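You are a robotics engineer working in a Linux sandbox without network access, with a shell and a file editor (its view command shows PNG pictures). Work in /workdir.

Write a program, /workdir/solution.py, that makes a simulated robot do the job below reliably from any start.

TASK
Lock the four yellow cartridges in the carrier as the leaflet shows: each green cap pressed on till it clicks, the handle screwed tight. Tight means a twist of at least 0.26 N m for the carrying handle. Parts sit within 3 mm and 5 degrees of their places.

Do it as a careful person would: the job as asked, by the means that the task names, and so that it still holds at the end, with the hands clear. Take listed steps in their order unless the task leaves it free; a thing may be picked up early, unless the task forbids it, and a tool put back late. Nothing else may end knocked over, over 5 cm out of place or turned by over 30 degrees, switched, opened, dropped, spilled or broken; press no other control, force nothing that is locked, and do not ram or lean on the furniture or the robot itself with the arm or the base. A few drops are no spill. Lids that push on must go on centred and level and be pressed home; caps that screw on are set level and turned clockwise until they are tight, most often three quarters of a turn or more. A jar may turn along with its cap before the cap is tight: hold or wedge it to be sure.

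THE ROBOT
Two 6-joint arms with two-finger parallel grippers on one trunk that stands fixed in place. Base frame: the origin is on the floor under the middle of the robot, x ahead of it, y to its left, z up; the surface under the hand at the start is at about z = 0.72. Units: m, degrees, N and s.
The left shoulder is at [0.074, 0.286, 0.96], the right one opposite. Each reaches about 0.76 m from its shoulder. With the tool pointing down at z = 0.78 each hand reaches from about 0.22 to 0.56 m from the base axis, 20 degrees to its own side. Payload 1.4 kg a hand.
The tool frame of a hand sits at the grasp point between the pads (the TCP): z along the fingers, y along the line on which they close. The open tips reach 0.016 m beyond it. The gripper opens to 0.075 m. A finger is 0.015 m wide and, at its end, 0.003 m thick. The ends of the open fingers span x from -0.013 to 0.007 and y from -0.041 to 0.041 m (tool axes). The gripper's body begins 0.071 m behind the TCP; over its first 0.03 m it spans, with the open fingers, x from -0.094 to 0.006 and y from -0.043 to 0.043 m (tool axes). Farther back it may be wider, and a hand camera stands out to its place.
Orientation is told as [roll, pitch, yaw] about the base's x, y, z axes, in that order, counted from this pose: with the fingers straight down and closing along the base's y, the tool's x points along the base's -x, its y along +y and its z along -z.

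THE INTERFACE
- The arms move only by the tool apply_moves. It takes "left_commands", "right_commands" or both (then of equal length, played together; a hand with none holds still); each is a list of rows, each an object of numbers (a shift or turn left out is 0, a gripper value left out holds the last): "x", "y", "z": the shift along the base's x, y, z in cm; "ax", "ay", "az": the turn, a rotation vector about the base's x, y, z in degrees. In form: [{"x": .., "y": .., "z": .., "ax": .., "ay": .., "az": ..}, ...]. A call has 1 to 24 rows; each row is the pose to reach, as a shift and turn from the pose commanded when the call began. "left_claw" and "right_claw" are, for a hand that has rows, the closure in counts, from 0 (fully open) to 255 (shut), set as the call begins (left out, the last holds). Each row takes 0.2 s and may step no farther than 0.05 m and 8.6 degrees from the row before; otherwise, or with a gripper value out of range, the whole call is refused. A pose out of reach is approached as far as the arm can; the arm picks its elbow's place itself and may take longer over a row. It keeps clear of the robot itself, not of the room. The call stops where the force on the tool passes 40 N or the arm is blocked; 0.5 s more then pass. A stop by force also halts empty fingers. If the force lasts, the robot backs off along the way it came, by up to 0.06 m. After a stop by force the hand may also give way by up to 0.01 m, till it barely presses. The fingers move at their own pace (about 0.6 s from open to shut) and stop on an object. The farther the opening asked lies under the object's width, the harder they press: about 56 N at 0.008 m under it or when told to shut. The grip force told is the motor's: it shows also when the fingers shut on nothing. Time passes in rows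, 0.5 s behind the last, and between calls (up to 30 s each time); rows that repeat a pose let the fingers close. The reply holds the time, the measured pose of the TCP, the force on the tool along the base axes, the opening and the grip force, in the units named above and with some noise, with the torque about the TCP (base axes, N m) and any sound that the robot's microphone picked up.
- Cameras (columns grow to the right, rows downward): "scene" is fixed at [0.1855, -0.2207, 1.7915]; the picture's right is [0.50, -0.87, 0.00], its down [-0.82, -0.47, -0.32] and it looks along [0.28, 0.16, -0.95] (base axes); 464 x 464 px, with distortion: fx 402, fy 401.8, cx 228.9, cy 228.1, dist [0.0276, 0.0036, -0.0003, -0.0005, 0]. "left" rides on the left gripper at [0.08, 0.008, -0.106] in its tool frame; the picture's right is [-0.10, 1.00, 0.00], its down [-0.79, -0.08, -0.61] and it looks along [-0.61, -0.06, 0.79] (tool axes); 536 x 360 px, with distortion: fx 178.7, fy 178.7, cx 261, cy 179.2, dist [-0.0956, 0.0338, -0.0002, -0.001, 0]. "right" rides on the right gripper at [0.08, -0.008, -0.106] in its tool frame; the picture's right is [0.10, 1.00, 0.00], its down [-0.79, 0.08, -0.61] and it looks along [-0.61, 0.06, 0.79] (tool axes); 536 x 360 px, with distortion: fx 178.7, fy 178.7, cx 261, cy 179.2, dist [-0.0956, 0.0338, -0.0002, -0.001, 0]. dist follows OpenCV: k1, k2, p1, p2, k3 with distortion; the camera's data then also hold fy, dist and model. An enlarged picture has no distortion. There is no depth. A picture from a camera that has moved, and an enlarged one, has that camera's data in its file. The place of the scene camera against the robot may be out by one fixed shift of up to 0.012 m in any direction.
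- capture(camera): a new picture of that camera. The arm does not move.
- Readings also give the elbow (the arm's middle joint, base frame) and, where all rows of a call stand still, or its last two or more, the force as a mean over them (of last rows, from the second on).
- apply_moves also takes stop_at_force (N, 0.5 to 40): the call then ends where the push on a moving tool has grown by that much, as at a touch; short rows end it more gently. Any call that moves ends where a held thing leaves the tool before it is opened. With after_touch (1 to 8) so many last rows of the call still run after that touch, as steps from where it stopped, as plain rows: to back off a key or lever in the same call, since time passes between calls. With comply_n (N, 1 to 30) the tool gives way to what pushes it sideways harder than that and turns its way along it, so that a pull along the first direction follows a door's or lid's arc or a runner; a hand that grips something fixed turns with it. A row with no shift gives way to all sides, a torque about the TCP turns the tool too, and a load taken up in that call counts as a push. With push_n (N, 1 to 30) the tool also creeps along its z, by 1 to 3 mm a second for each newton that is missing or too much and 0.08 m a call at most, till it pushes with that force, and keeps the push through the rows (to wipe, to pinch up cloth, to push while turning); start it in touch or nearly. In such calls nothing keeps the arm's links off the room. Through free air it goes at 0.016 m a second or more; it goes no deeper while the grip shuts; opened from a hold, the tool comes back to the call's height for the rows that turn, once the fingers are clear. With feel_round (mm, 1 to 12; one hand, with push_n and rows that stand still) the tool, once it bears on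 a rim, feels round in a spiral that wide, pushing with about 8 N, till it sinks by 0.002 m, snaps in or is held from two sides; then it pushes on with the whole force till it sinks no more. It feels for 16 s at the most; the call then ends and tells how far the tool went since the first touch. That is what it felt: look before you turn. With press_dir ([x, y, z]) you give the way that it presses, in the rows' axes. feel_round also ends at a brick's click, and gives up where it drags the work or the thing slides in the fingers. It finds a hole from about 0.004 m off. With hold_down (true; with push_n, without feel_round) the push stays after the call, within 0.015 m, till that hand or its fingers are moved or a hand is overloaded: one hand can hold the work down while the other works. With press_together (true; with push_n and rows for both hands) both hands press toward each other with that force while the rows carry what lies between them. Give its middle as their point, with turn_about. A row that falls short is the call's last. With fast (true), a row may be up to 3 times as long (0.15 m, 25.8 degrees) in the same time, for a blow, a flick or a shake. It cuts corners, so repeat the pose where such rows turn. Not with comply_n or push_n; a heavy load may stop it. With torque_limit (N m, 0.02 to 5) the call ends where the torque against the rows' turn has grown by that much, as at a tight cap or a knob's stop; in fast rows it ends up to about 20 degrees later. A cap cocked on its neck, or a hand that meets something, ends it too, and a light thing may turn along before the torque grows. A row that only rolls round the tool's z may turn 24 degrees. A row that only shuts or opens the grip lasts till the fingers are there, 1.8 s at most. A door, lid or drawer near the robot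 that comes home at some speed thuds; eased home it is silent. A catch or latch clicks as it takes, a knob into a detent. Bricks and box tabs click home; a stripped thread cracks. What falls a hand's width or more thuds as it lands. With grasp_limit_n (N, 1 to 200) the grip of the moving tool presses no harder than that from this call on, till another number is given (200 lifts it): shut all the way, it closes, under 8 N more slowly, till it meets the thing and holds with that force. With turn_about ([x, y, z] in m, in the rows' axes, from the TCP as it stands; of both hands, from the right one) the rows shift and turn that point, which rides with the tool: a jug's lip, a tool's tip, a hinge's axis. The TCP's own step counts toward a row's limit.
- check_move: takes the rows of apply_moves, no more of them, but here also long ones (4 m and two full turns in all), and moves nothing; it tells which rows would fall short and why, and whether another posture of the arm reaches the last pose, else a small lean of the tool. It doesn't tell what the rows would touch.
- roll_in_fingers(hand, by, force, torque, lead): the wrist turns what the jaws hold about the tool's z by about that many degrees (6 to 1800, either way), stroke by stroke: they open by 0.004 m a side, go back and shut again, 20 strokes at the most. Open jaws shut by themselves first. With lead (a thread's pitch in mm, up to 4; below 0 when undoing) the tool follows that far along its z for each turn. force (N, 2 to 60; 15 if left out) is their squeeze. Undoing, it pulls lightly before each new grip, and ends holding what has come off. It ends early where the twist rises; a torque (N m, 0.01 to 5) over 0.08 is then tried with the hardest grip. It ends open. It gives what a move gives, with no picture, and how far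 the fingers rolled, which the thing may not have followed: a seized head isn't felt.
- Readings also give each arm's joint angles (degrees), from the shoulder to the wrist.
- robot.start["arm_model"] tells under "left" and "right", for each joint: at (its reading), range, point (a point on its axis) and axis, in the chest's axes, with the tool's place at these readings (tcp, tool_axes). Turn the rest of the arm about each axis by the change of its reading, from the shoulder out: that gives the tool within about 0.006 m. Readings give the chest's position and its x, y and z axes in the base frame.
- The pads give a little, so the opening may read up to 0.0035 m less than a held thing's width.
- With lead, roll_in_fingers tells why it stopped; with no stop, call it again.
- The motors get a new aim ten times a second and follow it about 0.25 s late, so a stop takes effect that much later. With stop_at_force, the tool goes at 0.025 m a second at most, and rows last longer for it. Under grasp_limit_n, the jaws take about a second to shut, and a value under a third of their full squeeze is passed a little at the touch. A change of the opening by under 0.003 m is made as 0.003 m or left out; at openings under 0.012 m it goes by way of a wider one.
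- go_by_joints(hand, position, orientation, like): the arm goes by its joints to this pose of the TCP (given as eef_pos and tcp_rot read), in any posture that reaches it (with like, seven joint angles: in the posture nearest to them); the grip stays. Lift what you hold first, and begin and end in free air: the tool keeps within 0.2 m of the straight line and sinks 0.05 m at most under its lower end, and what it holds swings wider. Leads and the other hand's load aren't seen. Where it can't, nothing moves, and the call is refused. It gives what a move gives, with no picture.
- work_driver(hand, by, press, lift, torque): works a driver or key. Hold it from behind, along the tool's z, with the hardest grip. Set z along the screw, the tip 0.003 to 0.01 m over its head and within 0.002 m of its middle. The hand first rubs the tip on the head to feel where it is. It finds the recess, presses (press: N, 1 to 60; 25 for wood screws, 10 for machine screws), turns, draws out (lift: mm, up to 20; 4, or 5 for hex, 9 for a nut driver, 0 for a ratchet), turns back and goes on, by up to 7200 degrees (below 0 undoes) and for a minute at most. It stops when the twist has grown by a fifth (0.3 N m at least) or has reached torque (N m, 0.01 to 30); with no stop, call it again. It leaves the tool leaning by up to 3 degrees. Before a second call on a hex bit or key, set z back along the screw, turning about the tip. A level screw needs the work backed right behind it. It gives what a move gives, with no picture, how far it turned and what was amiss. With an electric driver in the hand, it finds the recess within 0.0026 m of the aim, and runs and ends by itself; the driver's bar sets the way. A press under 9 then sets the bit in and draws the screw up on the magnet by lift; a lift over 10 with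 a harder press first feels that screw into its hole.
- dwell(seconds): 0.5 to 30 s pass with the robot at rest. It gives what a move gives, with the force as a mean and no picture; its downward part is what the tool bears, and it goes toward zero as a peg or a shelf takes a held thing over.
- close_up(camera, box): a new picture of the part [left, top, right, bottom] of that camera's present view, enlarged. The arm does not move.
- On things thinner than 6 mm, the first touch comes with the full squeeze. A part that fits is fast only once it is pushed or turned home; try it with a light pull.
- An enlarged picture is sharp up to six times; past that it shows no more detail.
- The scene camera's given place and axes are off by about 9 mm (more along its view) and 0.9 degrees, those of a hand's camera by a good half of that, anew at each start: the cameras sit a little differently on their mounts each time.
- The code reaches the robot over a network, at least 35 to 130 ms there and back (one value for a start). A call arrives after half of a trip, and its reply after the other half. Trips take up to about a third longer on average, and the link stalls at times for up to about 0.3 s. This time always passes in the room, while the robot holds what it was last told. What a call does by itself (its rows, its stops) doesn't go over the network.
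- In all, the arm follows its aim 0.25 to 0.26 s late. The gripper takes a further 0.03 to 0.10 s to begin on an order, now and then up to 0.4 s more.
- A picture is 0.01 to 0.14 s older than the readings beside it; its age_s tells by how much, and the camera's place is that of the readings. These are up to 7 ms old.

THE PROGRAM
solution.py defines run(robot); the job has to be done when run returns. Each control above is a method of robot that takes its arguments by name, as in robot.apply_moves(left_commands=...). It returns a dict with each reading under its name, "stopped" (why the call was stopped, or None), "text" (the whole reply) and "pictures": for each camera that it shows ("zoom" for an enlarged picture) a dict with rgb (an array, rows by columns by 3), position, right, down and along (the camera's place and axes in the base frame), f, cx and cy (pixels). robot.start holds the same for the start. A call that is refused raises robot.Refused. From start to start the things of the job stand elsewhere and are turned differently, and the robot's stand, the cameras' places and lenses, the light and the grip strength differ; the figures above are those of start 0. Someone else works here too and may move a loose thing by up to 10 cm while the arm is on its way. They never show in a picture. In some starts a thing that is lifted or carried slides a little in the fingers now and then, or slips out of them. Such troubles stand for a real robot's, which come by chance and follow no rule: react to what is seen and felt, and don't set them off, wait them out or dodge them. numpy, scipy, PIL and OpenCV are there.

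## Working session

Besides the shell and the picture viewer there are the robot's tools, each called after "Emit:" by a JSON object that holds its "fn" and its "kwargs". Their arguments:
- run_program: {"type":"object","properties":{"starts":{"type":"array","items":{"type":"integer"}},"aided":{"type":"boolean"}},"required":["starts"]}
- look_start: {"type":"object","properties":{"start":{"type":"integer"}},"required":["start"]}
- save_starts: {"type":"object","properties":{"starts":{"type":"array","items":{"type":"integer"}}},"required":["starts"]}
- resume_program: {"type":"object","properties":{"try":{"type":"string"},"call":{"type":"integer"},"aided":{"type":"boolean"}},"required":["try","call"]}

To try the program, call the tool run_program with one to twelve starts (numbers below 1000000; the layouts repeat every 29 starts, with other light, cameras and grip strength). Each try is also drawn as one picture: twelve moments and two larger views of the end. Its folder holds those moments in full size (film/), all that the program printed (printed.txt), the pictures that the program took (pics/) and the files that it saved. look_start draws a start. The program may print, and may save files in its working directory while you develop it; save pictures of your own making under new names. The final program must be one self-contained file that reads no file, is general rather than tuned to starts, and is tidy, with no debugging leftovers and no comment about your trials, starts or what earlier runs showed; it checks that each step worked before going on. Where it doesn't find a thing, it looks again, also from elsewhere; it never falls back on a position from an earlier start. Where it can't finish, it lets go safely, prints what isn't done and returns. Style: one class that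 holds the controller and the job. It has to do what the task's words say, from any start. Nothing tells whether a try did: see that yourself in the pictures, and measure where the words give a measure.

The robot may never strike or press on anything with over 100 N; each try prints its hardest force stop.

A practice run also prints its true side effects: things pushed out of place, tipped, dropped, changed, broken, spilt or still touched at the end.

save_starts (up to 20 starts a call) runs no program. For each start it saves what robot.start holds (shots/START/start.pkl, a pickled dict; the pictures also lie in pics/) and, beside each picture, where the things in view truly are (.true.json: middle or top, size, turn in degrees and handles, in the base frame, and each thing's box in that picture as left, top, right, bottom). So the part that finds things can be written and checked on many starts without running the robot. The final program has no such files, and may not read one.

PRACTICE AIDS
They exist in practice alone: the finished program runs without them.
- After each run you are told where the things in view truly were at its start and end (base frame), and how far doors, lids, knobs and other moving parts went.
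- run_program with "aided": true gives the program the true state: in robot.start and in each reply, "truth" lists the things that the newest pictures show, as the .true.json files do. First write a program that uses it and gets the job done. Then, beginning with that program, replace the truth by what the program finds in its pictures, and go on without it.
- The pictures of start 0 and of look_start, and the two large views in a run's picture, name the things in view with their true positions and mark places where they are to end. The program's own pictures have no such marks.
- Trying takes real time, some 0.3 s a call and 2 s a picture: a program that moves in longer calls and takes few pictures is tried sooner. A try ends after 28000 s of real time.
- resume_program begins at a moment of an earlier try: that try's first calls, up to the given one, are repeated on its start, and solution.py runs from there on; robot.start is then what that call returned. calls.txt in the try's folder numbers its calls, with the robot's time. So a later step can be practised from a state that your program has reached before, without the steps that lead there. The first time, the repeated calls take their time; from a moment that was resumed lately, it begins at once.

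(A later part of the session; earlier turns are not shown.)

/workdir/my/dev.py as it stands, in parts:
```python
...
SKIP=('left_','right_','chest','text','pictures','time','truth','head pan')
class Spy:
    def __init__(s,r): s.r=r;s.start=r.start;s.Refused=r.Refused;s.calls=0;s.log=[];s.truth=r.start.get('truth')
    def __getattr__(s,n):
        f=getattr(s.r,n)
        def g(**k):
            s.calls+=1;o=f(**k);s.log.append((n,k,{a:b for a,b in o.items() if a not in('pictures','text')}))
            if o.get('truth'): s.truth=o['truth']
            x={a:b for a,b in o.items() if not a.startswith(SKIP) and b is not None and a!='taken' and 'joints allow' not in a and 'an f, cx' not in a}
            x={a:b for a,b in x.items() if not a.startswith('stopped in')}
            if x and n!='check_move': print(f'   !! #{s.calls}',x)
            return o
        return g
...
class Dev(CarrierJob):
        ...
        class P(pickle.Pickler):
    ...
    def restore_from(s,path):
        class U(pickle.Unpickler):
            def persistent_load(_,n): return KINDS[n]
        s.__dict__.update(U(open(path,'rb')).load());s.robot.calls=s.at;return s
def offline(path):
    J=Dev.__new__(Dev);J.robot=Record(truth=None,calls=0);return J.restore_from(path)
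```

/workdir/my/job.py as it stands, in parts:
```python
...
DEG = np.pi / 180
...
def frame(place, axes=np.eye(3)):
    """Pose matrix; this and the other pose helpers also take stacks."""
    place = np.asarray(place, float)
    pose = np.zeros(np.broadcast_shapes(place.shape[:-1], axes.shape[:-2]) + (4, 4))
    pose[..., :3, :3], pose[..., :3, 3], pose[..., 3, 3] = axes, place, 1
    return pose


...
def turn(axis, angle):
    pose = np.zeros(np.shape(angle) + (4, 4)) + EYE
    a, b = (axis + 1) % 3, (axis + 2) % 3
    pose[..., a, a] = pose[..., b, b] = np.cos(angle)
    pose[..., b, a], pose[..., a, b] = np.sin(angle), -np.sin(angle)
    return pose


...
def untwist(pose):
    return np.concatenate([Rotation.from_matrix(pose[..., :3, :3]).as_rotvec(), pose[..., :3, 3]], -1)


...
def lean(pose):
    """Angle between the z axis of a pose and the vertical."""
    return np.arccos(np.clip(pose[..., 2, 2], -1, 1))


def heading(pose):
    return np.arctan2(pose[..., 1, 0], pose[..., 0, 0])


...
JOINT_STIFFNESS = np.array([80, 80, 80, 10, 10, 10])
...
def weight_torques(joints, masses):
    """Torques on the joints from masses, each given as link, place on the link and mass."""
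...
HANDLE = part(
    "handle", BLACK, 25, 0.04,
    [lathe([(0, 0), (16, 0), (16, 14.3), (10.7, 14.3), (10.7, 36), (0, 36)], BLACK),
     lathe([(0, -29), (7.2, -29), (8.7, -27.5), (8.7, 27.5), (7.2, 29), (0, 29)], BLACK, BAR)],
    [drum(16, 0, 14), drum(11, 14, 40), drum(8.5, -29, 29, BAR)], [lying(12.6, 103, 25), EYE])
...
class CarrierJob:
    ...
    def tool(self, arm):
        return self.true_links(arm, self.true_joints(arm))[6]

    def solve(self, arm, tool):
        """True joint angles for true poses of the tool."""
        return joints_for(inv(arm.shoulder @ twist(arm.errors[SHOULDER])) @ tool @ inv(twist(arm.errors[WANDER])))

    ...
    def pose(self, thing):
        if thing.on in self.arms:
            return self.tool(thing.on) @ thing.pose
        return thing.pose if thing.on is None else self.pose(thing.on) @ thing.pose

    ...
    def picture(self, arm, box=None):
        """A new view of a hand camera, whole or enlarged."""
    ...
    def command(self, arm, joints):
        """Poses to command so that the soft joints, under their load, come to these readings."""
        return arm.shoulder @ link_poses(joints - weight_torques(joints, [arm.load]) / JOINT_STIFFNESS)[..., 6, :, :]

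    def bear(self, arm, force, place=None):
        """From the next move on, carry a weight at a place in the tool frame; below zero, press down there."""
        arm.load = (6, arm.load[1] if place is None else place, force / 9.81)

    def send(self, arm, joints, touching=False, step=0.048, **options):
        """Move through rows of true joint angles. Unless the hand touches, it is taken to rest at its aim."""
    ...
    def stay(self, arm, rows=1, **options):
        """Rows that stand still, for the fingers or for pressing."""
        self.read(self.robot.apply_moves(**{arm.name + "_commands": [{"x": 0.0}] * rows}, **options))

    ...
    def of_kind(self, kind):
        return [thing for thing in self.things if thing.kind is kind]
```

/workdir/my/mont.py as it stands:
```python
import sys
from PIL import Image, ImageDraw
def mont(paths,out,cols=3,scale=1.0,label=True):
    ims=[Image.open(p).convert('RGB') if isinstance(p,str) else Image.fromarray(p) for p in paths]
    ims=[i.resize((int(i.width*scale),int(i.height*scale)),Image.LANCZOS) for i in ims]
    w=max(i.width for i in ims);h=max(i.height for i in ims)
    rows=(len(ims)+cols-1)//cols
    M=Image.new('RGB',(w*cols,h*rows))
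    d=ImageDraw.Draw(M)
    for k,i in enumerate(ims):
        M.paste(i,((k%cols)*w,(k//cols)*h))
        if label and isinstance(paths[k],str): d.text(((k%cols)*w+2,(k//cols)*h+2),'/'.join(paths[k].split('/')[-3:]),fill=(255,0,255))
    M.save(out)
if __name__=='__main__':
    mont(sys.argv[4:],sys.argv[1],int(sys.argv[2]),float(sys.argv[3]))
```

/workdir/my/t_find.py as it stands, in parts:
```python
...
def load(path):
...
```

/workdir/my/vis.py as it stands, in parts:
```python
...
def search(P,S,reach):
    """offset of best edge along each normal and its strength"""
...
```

Emit:
{"fn": "resume_program", "kwargs": {"try": "021_start7", "call": 497, "aided": true}}

```text
start 7: the program ran to its end; ended at 788 s after 38 calls; force stops 0; side effects: ca can on the floor; ca handle is still touched; picture: runs/022_start7/film.png
truly, at the start (base frame, m): yellow gas cartridge middle [0.514, 0.243, 0.83], turned 177.0 degrees; yellow gas cartridge middle [0.341, 0.273, 0.83], turned 8.0 degrees; yellow gas cartridge middle [0.469, 0.35, 0.83], turned -122.0 degrees; yellow gas cartridge middle [0.313, 0.054, 0.83], turned -16.0 degrees; yoke plate middle [0.485, -0.365, 0.76], turned -90.0 degrees; carrying handle middle [0.322, -0.185, 0.748], turned 170.0 degrees; green stem cap middle [0.309, -0.104, 0.744], turned 107.0 degrees; green stem cap middle [0.289, -0.25, 0.744], turned -54.0 degrees; green stem cap middle [0.509, -0.228, 0.744], turned 155.0 degrees; green stem cap middle [0.568, -0.182, 0.744], turned 51.0 degrees; carrier base middle [0.455, -0.03, 0.843], turned -90.0 degrees; cartridge board middle [0.435, -0.03, 0.733], turned -90.0 degrees
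truly, at the end (base frame, m): yellow gas cartridge middle [0.496, 0.008, 0.839], turned 36.0 degrees; yellow gas cartridge middle [0.851, 0.733, 0.034], turned 117.0 degrees; yellow gas cartridge middle [0.399, -0.051, 0.838], turned -128.0 degrees; yellow gas cartridge middle [0.476, -0.07, 0.838], turned -104.0 degrees; yoke plate middle [0.448, -0.022, 0.928], turned -105.0 degrees; carrying handle middle [0.447, -0.021, 0.965], turned 80.0 degrees; green stem cap middle [0.309, -0.104, 0.744], turned 107.0 degrees; green stem cap middle [0.289, -0.25, 0.744], turned -54.0 degrees; green stem cap middle [0.509, -0.228, 0.744], turned 155.0 degrees; carrier base middle [0.447, -0.021, 0.843], turned -105.0 degrees; cartridge board middle [0.435, -0.03, 0.733], turned -90.0 degrees
0 read -0.1 T [0.07, -0.06, -0.04] F [-0.6, 0.2, 0.4] [105.0, -90.0] 57.2
2 read -0.2 T [0.07, 0.06, 0.21] F [-0.8, -2.5, -0.4] [105.0, -90.0] 57.2
4 read -1.9 T [0.14, 0.21, 0.37] F [-0.2, -3.3, -0.5] [103.0, -90.0] 57.2
6 read -3.7 T [0.12, 0.15, 0.41] F [-0.2, -2.2, 0.8] [102.0, -90.0] 57.2
8 read -5.6 T [0.2, -0.01, 0.4] F [-0.7, -3.6, -0.9] [100.0, -90.0] 57.2
10 read -7.6 T [0.18, 0.06, 0.39] F [-1.6, -4.4, -0.2] [98.0, -91.0] 57.2
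12 read -9.1 T [0.22, 0.04, 0.39] F [-0.3, -3.5, 0.0] [96.0, -92.0] 56.9
14 read -10.8 T [0.11, 0.08, 0.47] F [-0.6, -3.2, 0.4] [95.0, -92.0] 56.9
17 read -13.9 T [0.15, 0.03, 0.42] F [-2.5, -4.1, 0.0] [92.0, -95.0] 56.9
20 read -16.7 T [0.16, 0.13, 0.48] F [-2.6, -3.9, 0.1] [89.0, -97.0] 56.9
23 read -19.8 T [0.16, 0.06, 0.37] F [-2.4, -3.0, 0.6] [86.0, -99.0] 56.9
26 read -22.5 T [0.03, 0.1, 0.35] F [-1.9, -1.6, 0.3] [84.0, -101.0] 56.9
   !! #534 {'heard': 'thud, thud'}
30 read -26.6 T [-0.28, 0.27, 0.25] F [-1.0, -0.4, 0.1] [80.0, -105.0] 56.9
```

```bash
cd /workdir/my
cat > /workdir/solution.py <<'EOF'
import sys; sys.path.insert(0,'/workdir/my')
from dev import *
def run(robot):
    J=Dev(robot);J.restore_from('/workdir/runs/021_start7/tight.pkl');J.loud=False;J.pics=False
    t=J.of_kind(HANDLE)[0];a=J.arms[1]
    T0=J.tool(a);P=frame(J.pose(t)[:3,3]);r0=a.reading
    def show(tag):
        J.stay(a,3);r=J.reply;J.picture(a)
        y=[o['yaw'] for o in J.robot.truth if 'handle' in o['name'] or 'base' in o['name']]
        print(tag,'read',round(heading(a.reading@inv(r0))/DEG,1),'T',r['right_wrist_torque'],'F',r['right_ft_force'],y,round(a.opening*1000,1),(a.reading-r0)[:3,3]*1000)
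    for f in (8,16,24):
        J.bear(a,-f,(inv(T0)@P)[:3,3]);J.send(a,J.solve(a,T0[None]),touching=True,step=0.004);show(0)
    for d in (3,6,9,12,15,18,21,24,27,30,34,38):
        J.send(a,J.solve(a,(P@turn(Z,-d*DEG)@inv(P)@T0)[None]),touching=True);show(d)
EOF
```

```text
(no output)
```

Emit:
{"fn": "resume_program", "kwargs": {"try": "021_start7", "call": 497, "aided": true}}

```text
start 7: the program ran to its end; ended at 815 s after 45 calls; force stops 0; side effects: ca can on the floor; ca handle is still touched; picture: runs/023_start7/film.png
truly, at the start (base frame, m): yellow gas cartridge middle [0.514, 0.243, 0.83], turned 177.0 degrees; yellow gas cartridge middle [0.341, 0.273, 0.83], turned 8.0 degrees; yellow gas cartridge middle [0.469, 0.35, 0.83], turned -122.0 degrees; yellow gas cartridge middle [0.313, 0.054, 0.83], turned -16.0 degrees; yoke plate middle [0.485, -0.365, 0.76], turned -90.0 degrees; carrying handle middle [0.322, -0.185, 0.748], turned 170.0 degrees; green stem cap middle [0.309, -0.104, 0.744], turned 107.0 degrees; green stem cap middle [0.289, -0.25, 0.744], turned -54.0 degrees; green stem cap middle [0.509, -0.228, 0.744], turned 155.0 degrees; green stem cap middle [0.568, -0.182, 0.744], turned 51.0 degrees; carrier base middle [0.455, -0.03, 0.843], turned -90.0 degrees; cartridge board middle [0.435, -0.03, 0.733], turned -90.0 degrees
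truly, at the end (base frame, m): yellow gas cartridge middle [0.494, 0.018, 0.84], turned 38.0 degrees; yellow gas cartridge middle [0.733, 0.679, 0.06], turned 171.0 degrees; yellow gas cartridge middle [0.398, -0.044, 0.844], turned -126.0 degrees; yellow gas cartridge middle [0.477, -0.06, 0.842], turned -103.0 degrees; yoke plate middle [0.449, -0.012, 0.931], turned -103.0 degrees; carrying handle middle [0.45, -0.011, 0.969], turned 76.0 degrees; green stem cap middle [0.309, -0.104, 0.744], turned 107.0 degrees; green stem cap middle [0.289, -0.25, 0.744], turned -54.0 degrees; carrier base middle [0.446, -0.013, 0.846], turned -102.0 degrees; cartridge board middle [0.435, -0.03, 0.733], turned -90.0 degrees
[-1.   1.  -0.9]
   !! #510 {'stopped': 'stopped in row 5 (right hand): the arm was blocked; the commanded pose is now the measured one', 'stops so far': 4}
   !! #511 {'stops so far': 4}
6 read -3.9 T [0.32, -0.1, 0.08] F [-2.8, -2.3, 3.4] [101.0, -90.0] 57.2 [-0.7  1.4 -1.6]
   !! #513 {'stopped': 'stopped in row 5 (right hand): the arm was blocked; the commanded pose is now the measured one', 'stops so far': 5}
   !! #514 {'stops so far': 5}
9 read -6.9 T [0.38, -0.16, 0.07] F [-1.3, -2.3, 4.0] [99.0, -90.0] 57.2 [-0.6  1.8 -1.9]
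   !! #516 {'stopped': 'stopped in row 5 (right hand): the arm was blocked; the commanded pose is now the measured one', 'stops so far': 6}
   !! #517 {'stops so far': 6}
12 read -8.8 T [0.42, -0.1, 0.15] F [-0.3, -1.2, 3.7] [98.0, -90.0] 57.2 [ 0.   2.3 -2.5]
   !! #519 {'stopped': 'stopped in row 5 (right hand): the arm was blocked; the commanded pose is now the measured one', 'stops so far': 7}
   !! #520 {'stops so far': 7}
15 read -11.8 T [0.43, -0.08, 0.18] F [-1.8, -1.5, 5.1] [95.0, -90.0] 57.2 [ 0.2  2.5 -2.9]
   !! #522 {'stopped': 'stopped in row 5 (right hand): the arm was blocked; the commanded pose is now the measured one', 'stops so far': 8}
   !! #523 {'stops so far': 8}
18 read -14.0 T [0.46, -0.11, 0.15] F [-1.9, -2.2, 4.3] [93.0, -90.0] 57.2 [ 0.5  2.6 -3.6]
   !! #525 {'stopped': 'stopped in row 4 (right hand): the arm was blocked; the commanded pose is now the measured one', 'stops so far': 9}
   !! #526 {'stops so far': 9}
21 read -16.7 T [0.49, -0.15, 0.2] F [-1.3, -1.8, 4.1] [91.0, -90.0] 57.2 [ 0.6  3.1 -3.8]
   !! #528 {'stops so far': 9}
   !! #529 {'stopped': 'stopped in row 3 (right hand): the arm was blocked; the commanded pose is now the measured one', 'stops so far': 10}
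24 read -20.8 T [0.39, -0.26, 0.11] F [-2.6, -2.0, 2.1] [88.0, -90.0] 57.2 [ 0.4  3.3 -4.6]
   !! #531 {'stops so far': 10}
   !! #532 {'stops so far': 10}
27 read -23.0 T [0.51, -0.22, 0.27] F [-4.1, -5.9, 1.8] [86.0, -92.0] 57.2 [-1.7  6.1 -5.1]
   !! #534 {'stops so far': 10}
   !! #535 {'stops so far': 10}
30 read -25.6 T [0.51, -0.08, 0.22] F [-4.9, -5.1, 1.9] [84.0, -95.0] 57.2 [-3.8 10.9 -4.9]
   !! #537 {'stops so far': 10}
   !! #538 {'stops so far': 10}
34 read -29.3 T [0.46, -0.02, 0.13] F [-5.5, -5.5, 2.4] [80.0, -98.0] 57.2 [-4.6 17.  -4.3]
   !! #540 {'stops so far': 10}
   !! #541 {'heard': 'thud, thud', 'stops so far': 10}
38 read -33.6 T [0.37, -0.03, 0.09] F [-5.8, -3.6, 3.1] [76.0, -102.0] 57.2 [-2.3 21.9 -3.6]
```

```bash
cd /workdir/runs/023_start7; head -14 printed.txt | cut -c1-220; python3 - <<'EOF'
import pickle,numpy as np
L=pickle.load(open('/workdir/runs/021_start7/log.pkl','rb'))
print([r['right_wrist_torque'][2] for n,k,r in L if 'torque_limit' in k])
EOF
grep -n "lean_on\|def run" -r /workdir/runs/017_start7/solution.py | head; cat /workdir/runs/017_start7/solution.py | tail -22; tail -25 /workdir/runs/017_start7/printed.txt | cut -c1-200
```

```text
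0 read 0.3 T [0.07, -0.04, -0.08] F [-0.2, 0.9, 8.0] [105.0, -90.0] 57.2 [-1.5 -0.2 -2.9]
   !! #501 {'stopped': 'stopped in row 16 (right hand): the arm was blocked; the commanded pose is now the measured one', 'stops so far': 1}
   !! #502 {'stops so far': 1}
0 read 0.1 T [0.18, -0.14, -0.01] F [-1.0, -1.5, 2.2] [105.0, -90.0] 57.2 [-0.3 -0.1 -0.4]
   !! #504 {'stopped': 'stopped in row 24 (right hand): the arm was blocked; the commanded pose is now the measured one', 'stops so far': 2}
   !! #505 {'stops so far': 2}
0 read 0.0 T [-0.07, 0.1, -0.08] F [0.7, 0.7, 0.9] [105.0, -90.0] 57.2 [-0.1 -0.5 -0.4]
   !! #507 {'stopped': 'stopped in row 5 (right hand): the arm was blocked; the commanded pose is now the measured one', 'stops so far': 3}
   !! #508 {'stops so far': 3}
3 read -0.5 T [0.3, -0.13, 0.11] F [-1.3, -2.4, 3.9] [104.0, -90.0] 57.2 [-1.   1.  -0.9]
   !! #510 {'stopped': 'stopped in row 5 (right hand): the arm was blocked; the commanded pose is now the measured one', 'stops so far': 4}
   !! #511 {'stops so far': 4}
6 read -3.9 T [0.32, -0.1, 0.08] F [-2.8, -2.3, 3.4] [101.0, -90.0] 57.2 [-0.7  1.4 -1.6]
   !! #513 {'stopped': 'stopped in row 5 (right hand): the arm was blocked; the commanded pose is now the measured one', 'stops so far': 5}
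[0.08, 0.08, 0.1, 0.11, 0.11, 0.16, 0.08, 0.1, 0.05, 0.02, 0.04, -0.02, 0.14, 0.03, 0.11, 0.05, -0.06]
3:def run(robot):
16:        J.lean_on(a,F);J.glide(a,J.over(a,S(),J.height(a,S())),0.006,touching=True);print(F,end='');J.note('press',a,S())
import sys; sys.path.insert(0,'/workdir/my')
from dev import *
def run(robot):
    J=Dev(robot);J.restore_from('/workdir/runs/016_start7/yoke.pkl');J.loud=True
    seats=[shift(*p,0.186) for p in POCKETS]
    goals=[Record(pose=J.pose(J.carrier)@s,seat=s,hover=0.03,period=1,cost=0) for s in seats]
    plans=[(J.plan(t,J.pose(t),[g]),t) for t in J.of_kind(CAP) for g in goals]
    print([p and (p.arm.name[0],round(float(p.cost),1),round(180-lean(p.grasp)/DEG)) for p,t in plans])
    plan,t=min([x for x in plans if x[0]],key=lambda x:x[0].cost);a=plan.arm;goal=plan.goal
    if not J.take(t,plan): print('take failed');return
    J.look(a,t);R=J.carry(a,goal);J.look(a,t);J.save('over')
    S=lambda:J.pose(J.carrier)@goal.seat@R
    J.glide(a,J.over(a,S(),0.02),0.004);J.look(a,t);J.settle(a,J.over(a,S(),0.016));J.look(a,t);J.settle(a,J.over(a,S(),0.015))
    print(J.descend(a,S(),-0.01));J.look(a,t);J.save('on')
    for F in (5,8,11,14,18,22,26):
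        J.lean_on(a,F);J.glide(a,J.over(a,S(),J.height(a,S())),0.006,touching=True);print(F,end='');J.note('press',a,S())
        if any('sound' in k or 'heard' in k for k in J.reply): break
    J.look(a,t);J.let_go(a,J.carrier,1);J.look(a,t);J.save('cap')
  #307 t483 at grasp miss[0.  0.5 0.6] F[ 5.4  0.2 -1.5] T[0.08, 0.11, 0.08] w42.1 g0.2
  #308 t484 shut miss[0.2 0.3 0.3] F[-0.7  0.   0.4] T[-0.03, 0.04, 0.0] w21.6 g55.1
  #311 look cap m0.95 err[-1.5 -0.7  1.4] true[  53. -199.   32.] tilt 4.5/1 yaw 156.0 BAD cartridge 0.36
  #314 look cap m1.00 err[-1.  -0.6  0. ] true[-35. -40. 223.] tilt 1.2/5 yaw -129.0 BAD cartridge 0.33
saved over at call 314 t 489.9 cpu 5
  #317 look cap m1.00 err[-0.8 -1.   0.7] true[-40. -39. 204.] tilt 0.8/4 yaw -129.0 BAD cartridge 0.32
  #323 look cap m0.97 err[-0.6 -1.   0.3] true[-40. -38. 201.] tilt 0.2/4 yaw -129.0 BAD cartridge 0.22
   #325 sink t499 at[-1.7 -0.6 10.5] lean[0.2 0.1] F[-5.2 -3.9 -2.5]
   #326 sink t500 at[-0.5 -0.9  8. ] lean[-0.1 -0.1] F[2.4 2.  0.8]
   #327 sink t501 at[-0.4 -1.5  5.1] lean[-0.1 -0.1] F[1.5 0.3 0.6]
   #328 sink t502 at[-0.4 -1.1  4.6] lean[-0.2 -0.1] F[2.6 1.1 3.8]
   #329 sunk t503 at[-1.4 -1.3  4.9] lean[0.2 0.1] F[-2.6 -0.4 -0.5]
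False
  #331 look cap m0.72 err[-0.6 -0.9  1. ] true[-41. -40. 190.] tilt 0.3/3 yaw -129.0 BAD carrier 0.22 BAD cartridge 0.32
saved on at call 331 t 503.2 cpu 7
5   #332 press t505 at[-0.8 -1.7  4.8] lean[0.3 0.3] F[4.3 2.3 8. ]
8   #333 press t506 at[-1.2 -1.5  4.4] lean[0.2 0.4] F[-7.3 -2.8  1.7]
11   #334 press t507 at[-0.8 -1.9  4.3] lean[0.3 0.5] F[1.8 1.3 9.8]
14   #335 press t508 at[-1.2 -1.6  4.1] lean[0.5 0.6] F[ 0.4  1.  12.6]
18   #336 press t509 at[-0.8 -3.3  3.4] lean[0.4 1. ] F[-2.9 -1.3 14.8]
   !! #337 {'heard': 'snap'}
22   #337 press t510 at[-0.3 -3.6  2.4] lean[0.2 1.1] F[-1.1  0.7 18.5]
  #339 look cap m0.55 err[-0.  -2.   0.2] true[-40. -41. 189.] tilt 1.1/1 yaw -128.0 BAD carrier 0.23 BAD cartridge 0.23 BAD cartridge 0.36
  #344 look cap m0.75 err[-0.2 -1.9  1.4] true[-40. -41. 189.] tilt 2.0/0 yaw -127.0 BAD cartridge 0.44 BAD cartridge 0.17
saved cap at call 344 t 516.3 cpu 8
```

```bash
cd /workdir/my; python3 - <<'EOF'
import pickle,numpy as np,re
np.set_printoptions(precision=1,suppress=True,linewidth=200)
L=pickle.load(open('/workdir/runs/023_start7/log.pkl','rb'))
for n,k,r in L[:22]:
    if n=='apply_moves' and len(k['right_commands'])>3:
        R=np.array([[x.get(a,0) for a in ('x','y','z','ax','ay','az')] for x in k['right_commands']])
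        m=re.search(r'row (\d+)',r['stopped'] or '')
        print(len(R),R[-1],m and (m.group(1),R[int(m.group(1))-1]),r['time'],r['right_joint angles'])
print()
L=pickle.load(open('/workdir/runs/017_start7/log.pkl','rb'))
s=0
for n,k,r in L[-14:-5]:
    if n=='apply_moves':
        R=np.array([[x.get(a,0) for a in ('x','y','z','ax','ay','az')] for x in k['right_commands']]);s=s+R[-1]
        print(len(R),R[-1],s,r['right_tcp_rot'],r['right_ft_force'])
EOF
```

```text
Traceback (most recent call last):
  File "<stdin>", line 3, in <module>
FileNotFoundError: [Errno 2] No such file or directory: '/workdir/runs/023_start7/log.pkl'
```

```bash
cd /workdir/my; sed -n 1,8p /workdir/runs/023_start7/calls.txt | cut -c1-200; tail -46 /workdir/runs/023_start7/calls.txt | head -12 | cut -c1-260;  python3 - <<'EOF'
from dev import *
def dev(J,a,f,place):
    J.bear(a,-f,place);d=untwist(inv(a.reading)@J.command(a,a.joints));return round(norm(d[:3])/DEG,1),round(norm(d[3:])*1000,1),weight_torques(a.joints,[a.load])/JOINT_STIFFNESS/DEG
J=offline('/workdir/runs/021_start7/tight.pkl');a=J.arms[1];t=J.of_kind(HANDLE)[0]
for f in (8,12,16): print(f,dev(J,a,f,(inv(J.tool(a))@J.pose(t))[:3,3]))
J=offline('/workdir/runs/017_start7/on.pkl');a=[a for a in J.arms if a.held][0];print(180-lean(a.reading)/DEG,a.joints/DEG)
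for f in (18,22,30): print(f,dev(J,a,f,a.held.pose[:3,3]))
EOF
```

```text
1 0.1 s capture
2 1.3 s apply_moves
3 1.4 s capture
4 2.7 s apply_moves
5 4.7 s apply_moves
6 7.9 s apply_moves
7 8.0 s capture
8 11.4 s apply_moves
497 761.0 s close_up
498 765.0 s apply_moves
499 766.2 s apply_moves
500 766.3 s capture
501 770.7 s apply_moves
502 771.9 s apply_moves
503 772.0 s capture
504 777.9 s apply_moves
505 779.1 s apply_moves
506 779.2 s capture
507 781.4 s apply_moves
508 782.6 s apply_moves
8 (np.float64(12.5), np.float64(64.3), array([ 0. , -2.6, -2.4, -7.4, -0.9,  0.3]))
12 (np.float64(18.6), np.float64(94.4), array([  0. ,  -3.9,  -3.5, -11. ,  -1.3,   0.4]))
16 (np.float64(24.7), np.float64(123.4), array([  0. ,  -5.2,  -4.7, -14.5,  -1.7,   0.5]))
20.6334051592288 [ 31.2  27.3 -14.   64.1  16.5 -48.7]
18 (np.float64(11.6), np.float64(59.5), array([ 0. , -5.2, -3.6, -2.7,  1.8,  0.1]))
22 (np.float64(14.1), np.float64(72.2), array([ 0. , -6.3, -4.4, -3.3,  2.3,  0.1]))
30 (np.float64(19.3), np.float64(97.0), array([ 0. , -8.6, -6. , -4.5,  3.1,  0.2]))
```

```bash
cd /workdir/my; cat > /workdir/solution.py <<'EOF'
import sys; sys.path.insert(0,'/workdir/my')
from dev import *
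def run(robot):
    J=Dev(robot);J.restore_from('/workdir/runs/021_start7/tight.pkl');J.loud=False;J.pics=False
    t=J.of_kind(HANDLE)[0];a=J.arms[1]
    T0=J.tool(a);P=frame(J.pose(t)[:3,3]);r0=a.reading
    def show(tag):
        r=J.reply;J.picture(a)
        y=[o['yaw'] for o in J.robot.truth if 'handle' in o['name'] or 'base' in o['name']]
        print(tag,'read',round(heading(a.reading@inv(r0))/DEG,1),'T',r['right_wrist_torque'][2],'F',r['right_ft_force'],y,y[0]-y[1],(r['stopped'] or '')[10:50])
    at=lambda d:J.solve(a,P@turn(Z,-np.asarray(d,float)*DEG)@inv(P)@T0)
    now=lambda:-heading(J.tool(a)@inv(T0))/DEG
    J.bear(a,-9,(inv(T0)@P)[:3,3])
    for lim in (0.3,0.35,0.4,0.45,0.5):
        J.send(a,at([now()]),touching=True,step=0.008);J.stay(a,2);T=J.reply['right_wrist_torque'][2]
        J.send(a,at(now()+np.arange(1,13)*1.0),touching=True,torque_limit=lim);show((lim,T))
        J.bear(a,0);J.send(a,at([now()]),touching=True,step=0.02);J.bear(a,-9)
    J.bear(a,-24)
    for k in range(7):
        J.send(a,at([now()+9]),touching=True,step=0.03);show(k)
        if J.reply.get('heard'): break
        J.bear(a,0);J.send(a,at([now()]),touching=True);J.bear(a,-24)
EOF
sed -i "s/x={a:b for a,b in x.items() if not a.startswith('stopped in')}/x={a:b for a,b in x.items() if not a.startswith(('stopped in','stops so'))}\n            if s.quiet: x.pop('stopped',0)/; s/^class Spy:/class Spy:\n    quiet=False/" dev.py; sed -i 's/J.loud=False;/J.loud=False;J.robot.quiet=True;/' /workdir/solution.py
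```

```text
(no output)
```

Emit:
{"fn": "resume_program", "kwargs": {"try": "021_start7", "call": 497, "aided": true}}

```text
start 7: the program ran to its end; ended at 815 s after 46 calls; force stops 0; side effects: ca handle is still touched; picture: runs/024_start7/film.png
truly, at the start (base frame, m): yellow gas cartridge middle [0.514, 0.243, 0.83], turned 177.0 degrees; yellow gas cartridge middle [0.341, 0.273, 0.83], turned 8.0 degrees; yellow gas cartridge middle [0.469, 0.35, 0.83], turned -122.0 degrees; yellow gas cartridge middle [0.313, 0.054, 0.83], turned -16.0 degrees; yoke plate middle [0.485, -0.365, 0.76], turned -90.0 degrees; carrying handle middle [0.322, -0.185, 0.748], turned 170.0 degrees; green stem cap middle [0.309, -0.104, 0.744], turned 107.0 degrees; green stem cap middle [0.289, -0.25, 0.744], turned -54.0 degrees; green stem cap middle [0.509, -0.228, 0.744], turned 155.0 degrees; green stem cap middle [0.568, -0.182, 0.744], turned 51.0 degrees; carrier base middle [0.455, -0.03, 0.843], turned -90.0 degrees; cartridge board middle [0.435, -0.03, 0.733], turned -90.0 degrees
truly, at the end (base frame, m): yellow gas cartridge middle [0.489, 0.001, 0.839], turned 42.0 degrees; yellow gas cartridge middle [0.34, 0.092, 0.783], turned 59.0 degrees; yellow gas cartridge middle [0.398, -0.068, 0.839], turned -122.0 degrees; yellow gas cartridge middle [0.478, -0.079, 0.839], turned -98.0 degrees; yoke plate middle [0.444, -0.034, 0.928], turned -99.0 degrees; carrying handle middle [0.444, -0.034, 0.966], turned 78.0 degrees; green stem cap middle [0.309, -0.104, 0.744], turned 107.0 degrees; green stem cap middle [0.289, -0.25, 0.744], turned -54.0 degrees; carrier base middle [0.444, -0.033, 0.843], turned -99.0 degrees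; cartridge board middle [0.435, -0.03, 0.733], turned -90.0 degrees
(0.3, -0.01) read -0.2 T -0.05 F [-2.8, -2.2, -0.3] [105.0, -90.0] 195.0  row 4 (right hand): the torque grew by 
(0.35, -0.01) read -0.4 T 0.03 F [-3.4, -3.3, -0.3] [105.0, -90.0] 195.0  row 3 (right hand): the torque grew by 
(0.4, 0.01) read -0.8 T 0.03 F [0.3, -0.3, 0.9] [104.0, -90.0] 194.0  row 3 (right hand): the torque grew by 
(0.45, 0.03) read -1.6 T 0.09 F [0.2, -0.7, 0.8] [103.0, -90.0] 193.0  row 4 (right hand): the torque grew by 
(0.5, 0.08) read -5.0 T 0.04 F [0.3, 1.5, 1.6] [100.0, -90.0] 190.0  row 7 (right hand): the torque grew by 
0 read -11.9 T 0.18 F [-1.1, -2.2, 3.0] [94.0, -92.0] 186.0  row 6 (right hand): the arm was blocked
1 read -16.7 T 0.9 F [-0.4, -5.8, 28.3] [91.0, -92.0] 183.0 
2 read -21.6 T 1.08 F [-2.8, -8.2, 23.8] [87.0, -92.0] 179.0 
3 read -26.8 T 1.02 F [0.4, -6.6, 23.9] [84.0, -94.0] 178.0 
4 read -31.7 T 0.93 F [-2.5, -6.9, 23.7] [81.0, -96.0] 177.0 
5 read -37.1 T 0.65 F [-0.4, -3.4, 27.1] [78.0, -98.0] 176.0 
6 read -41.6 T 0.87 F [1.3, -2.3, 27.0] [77.0, -99.0] 176.0
```

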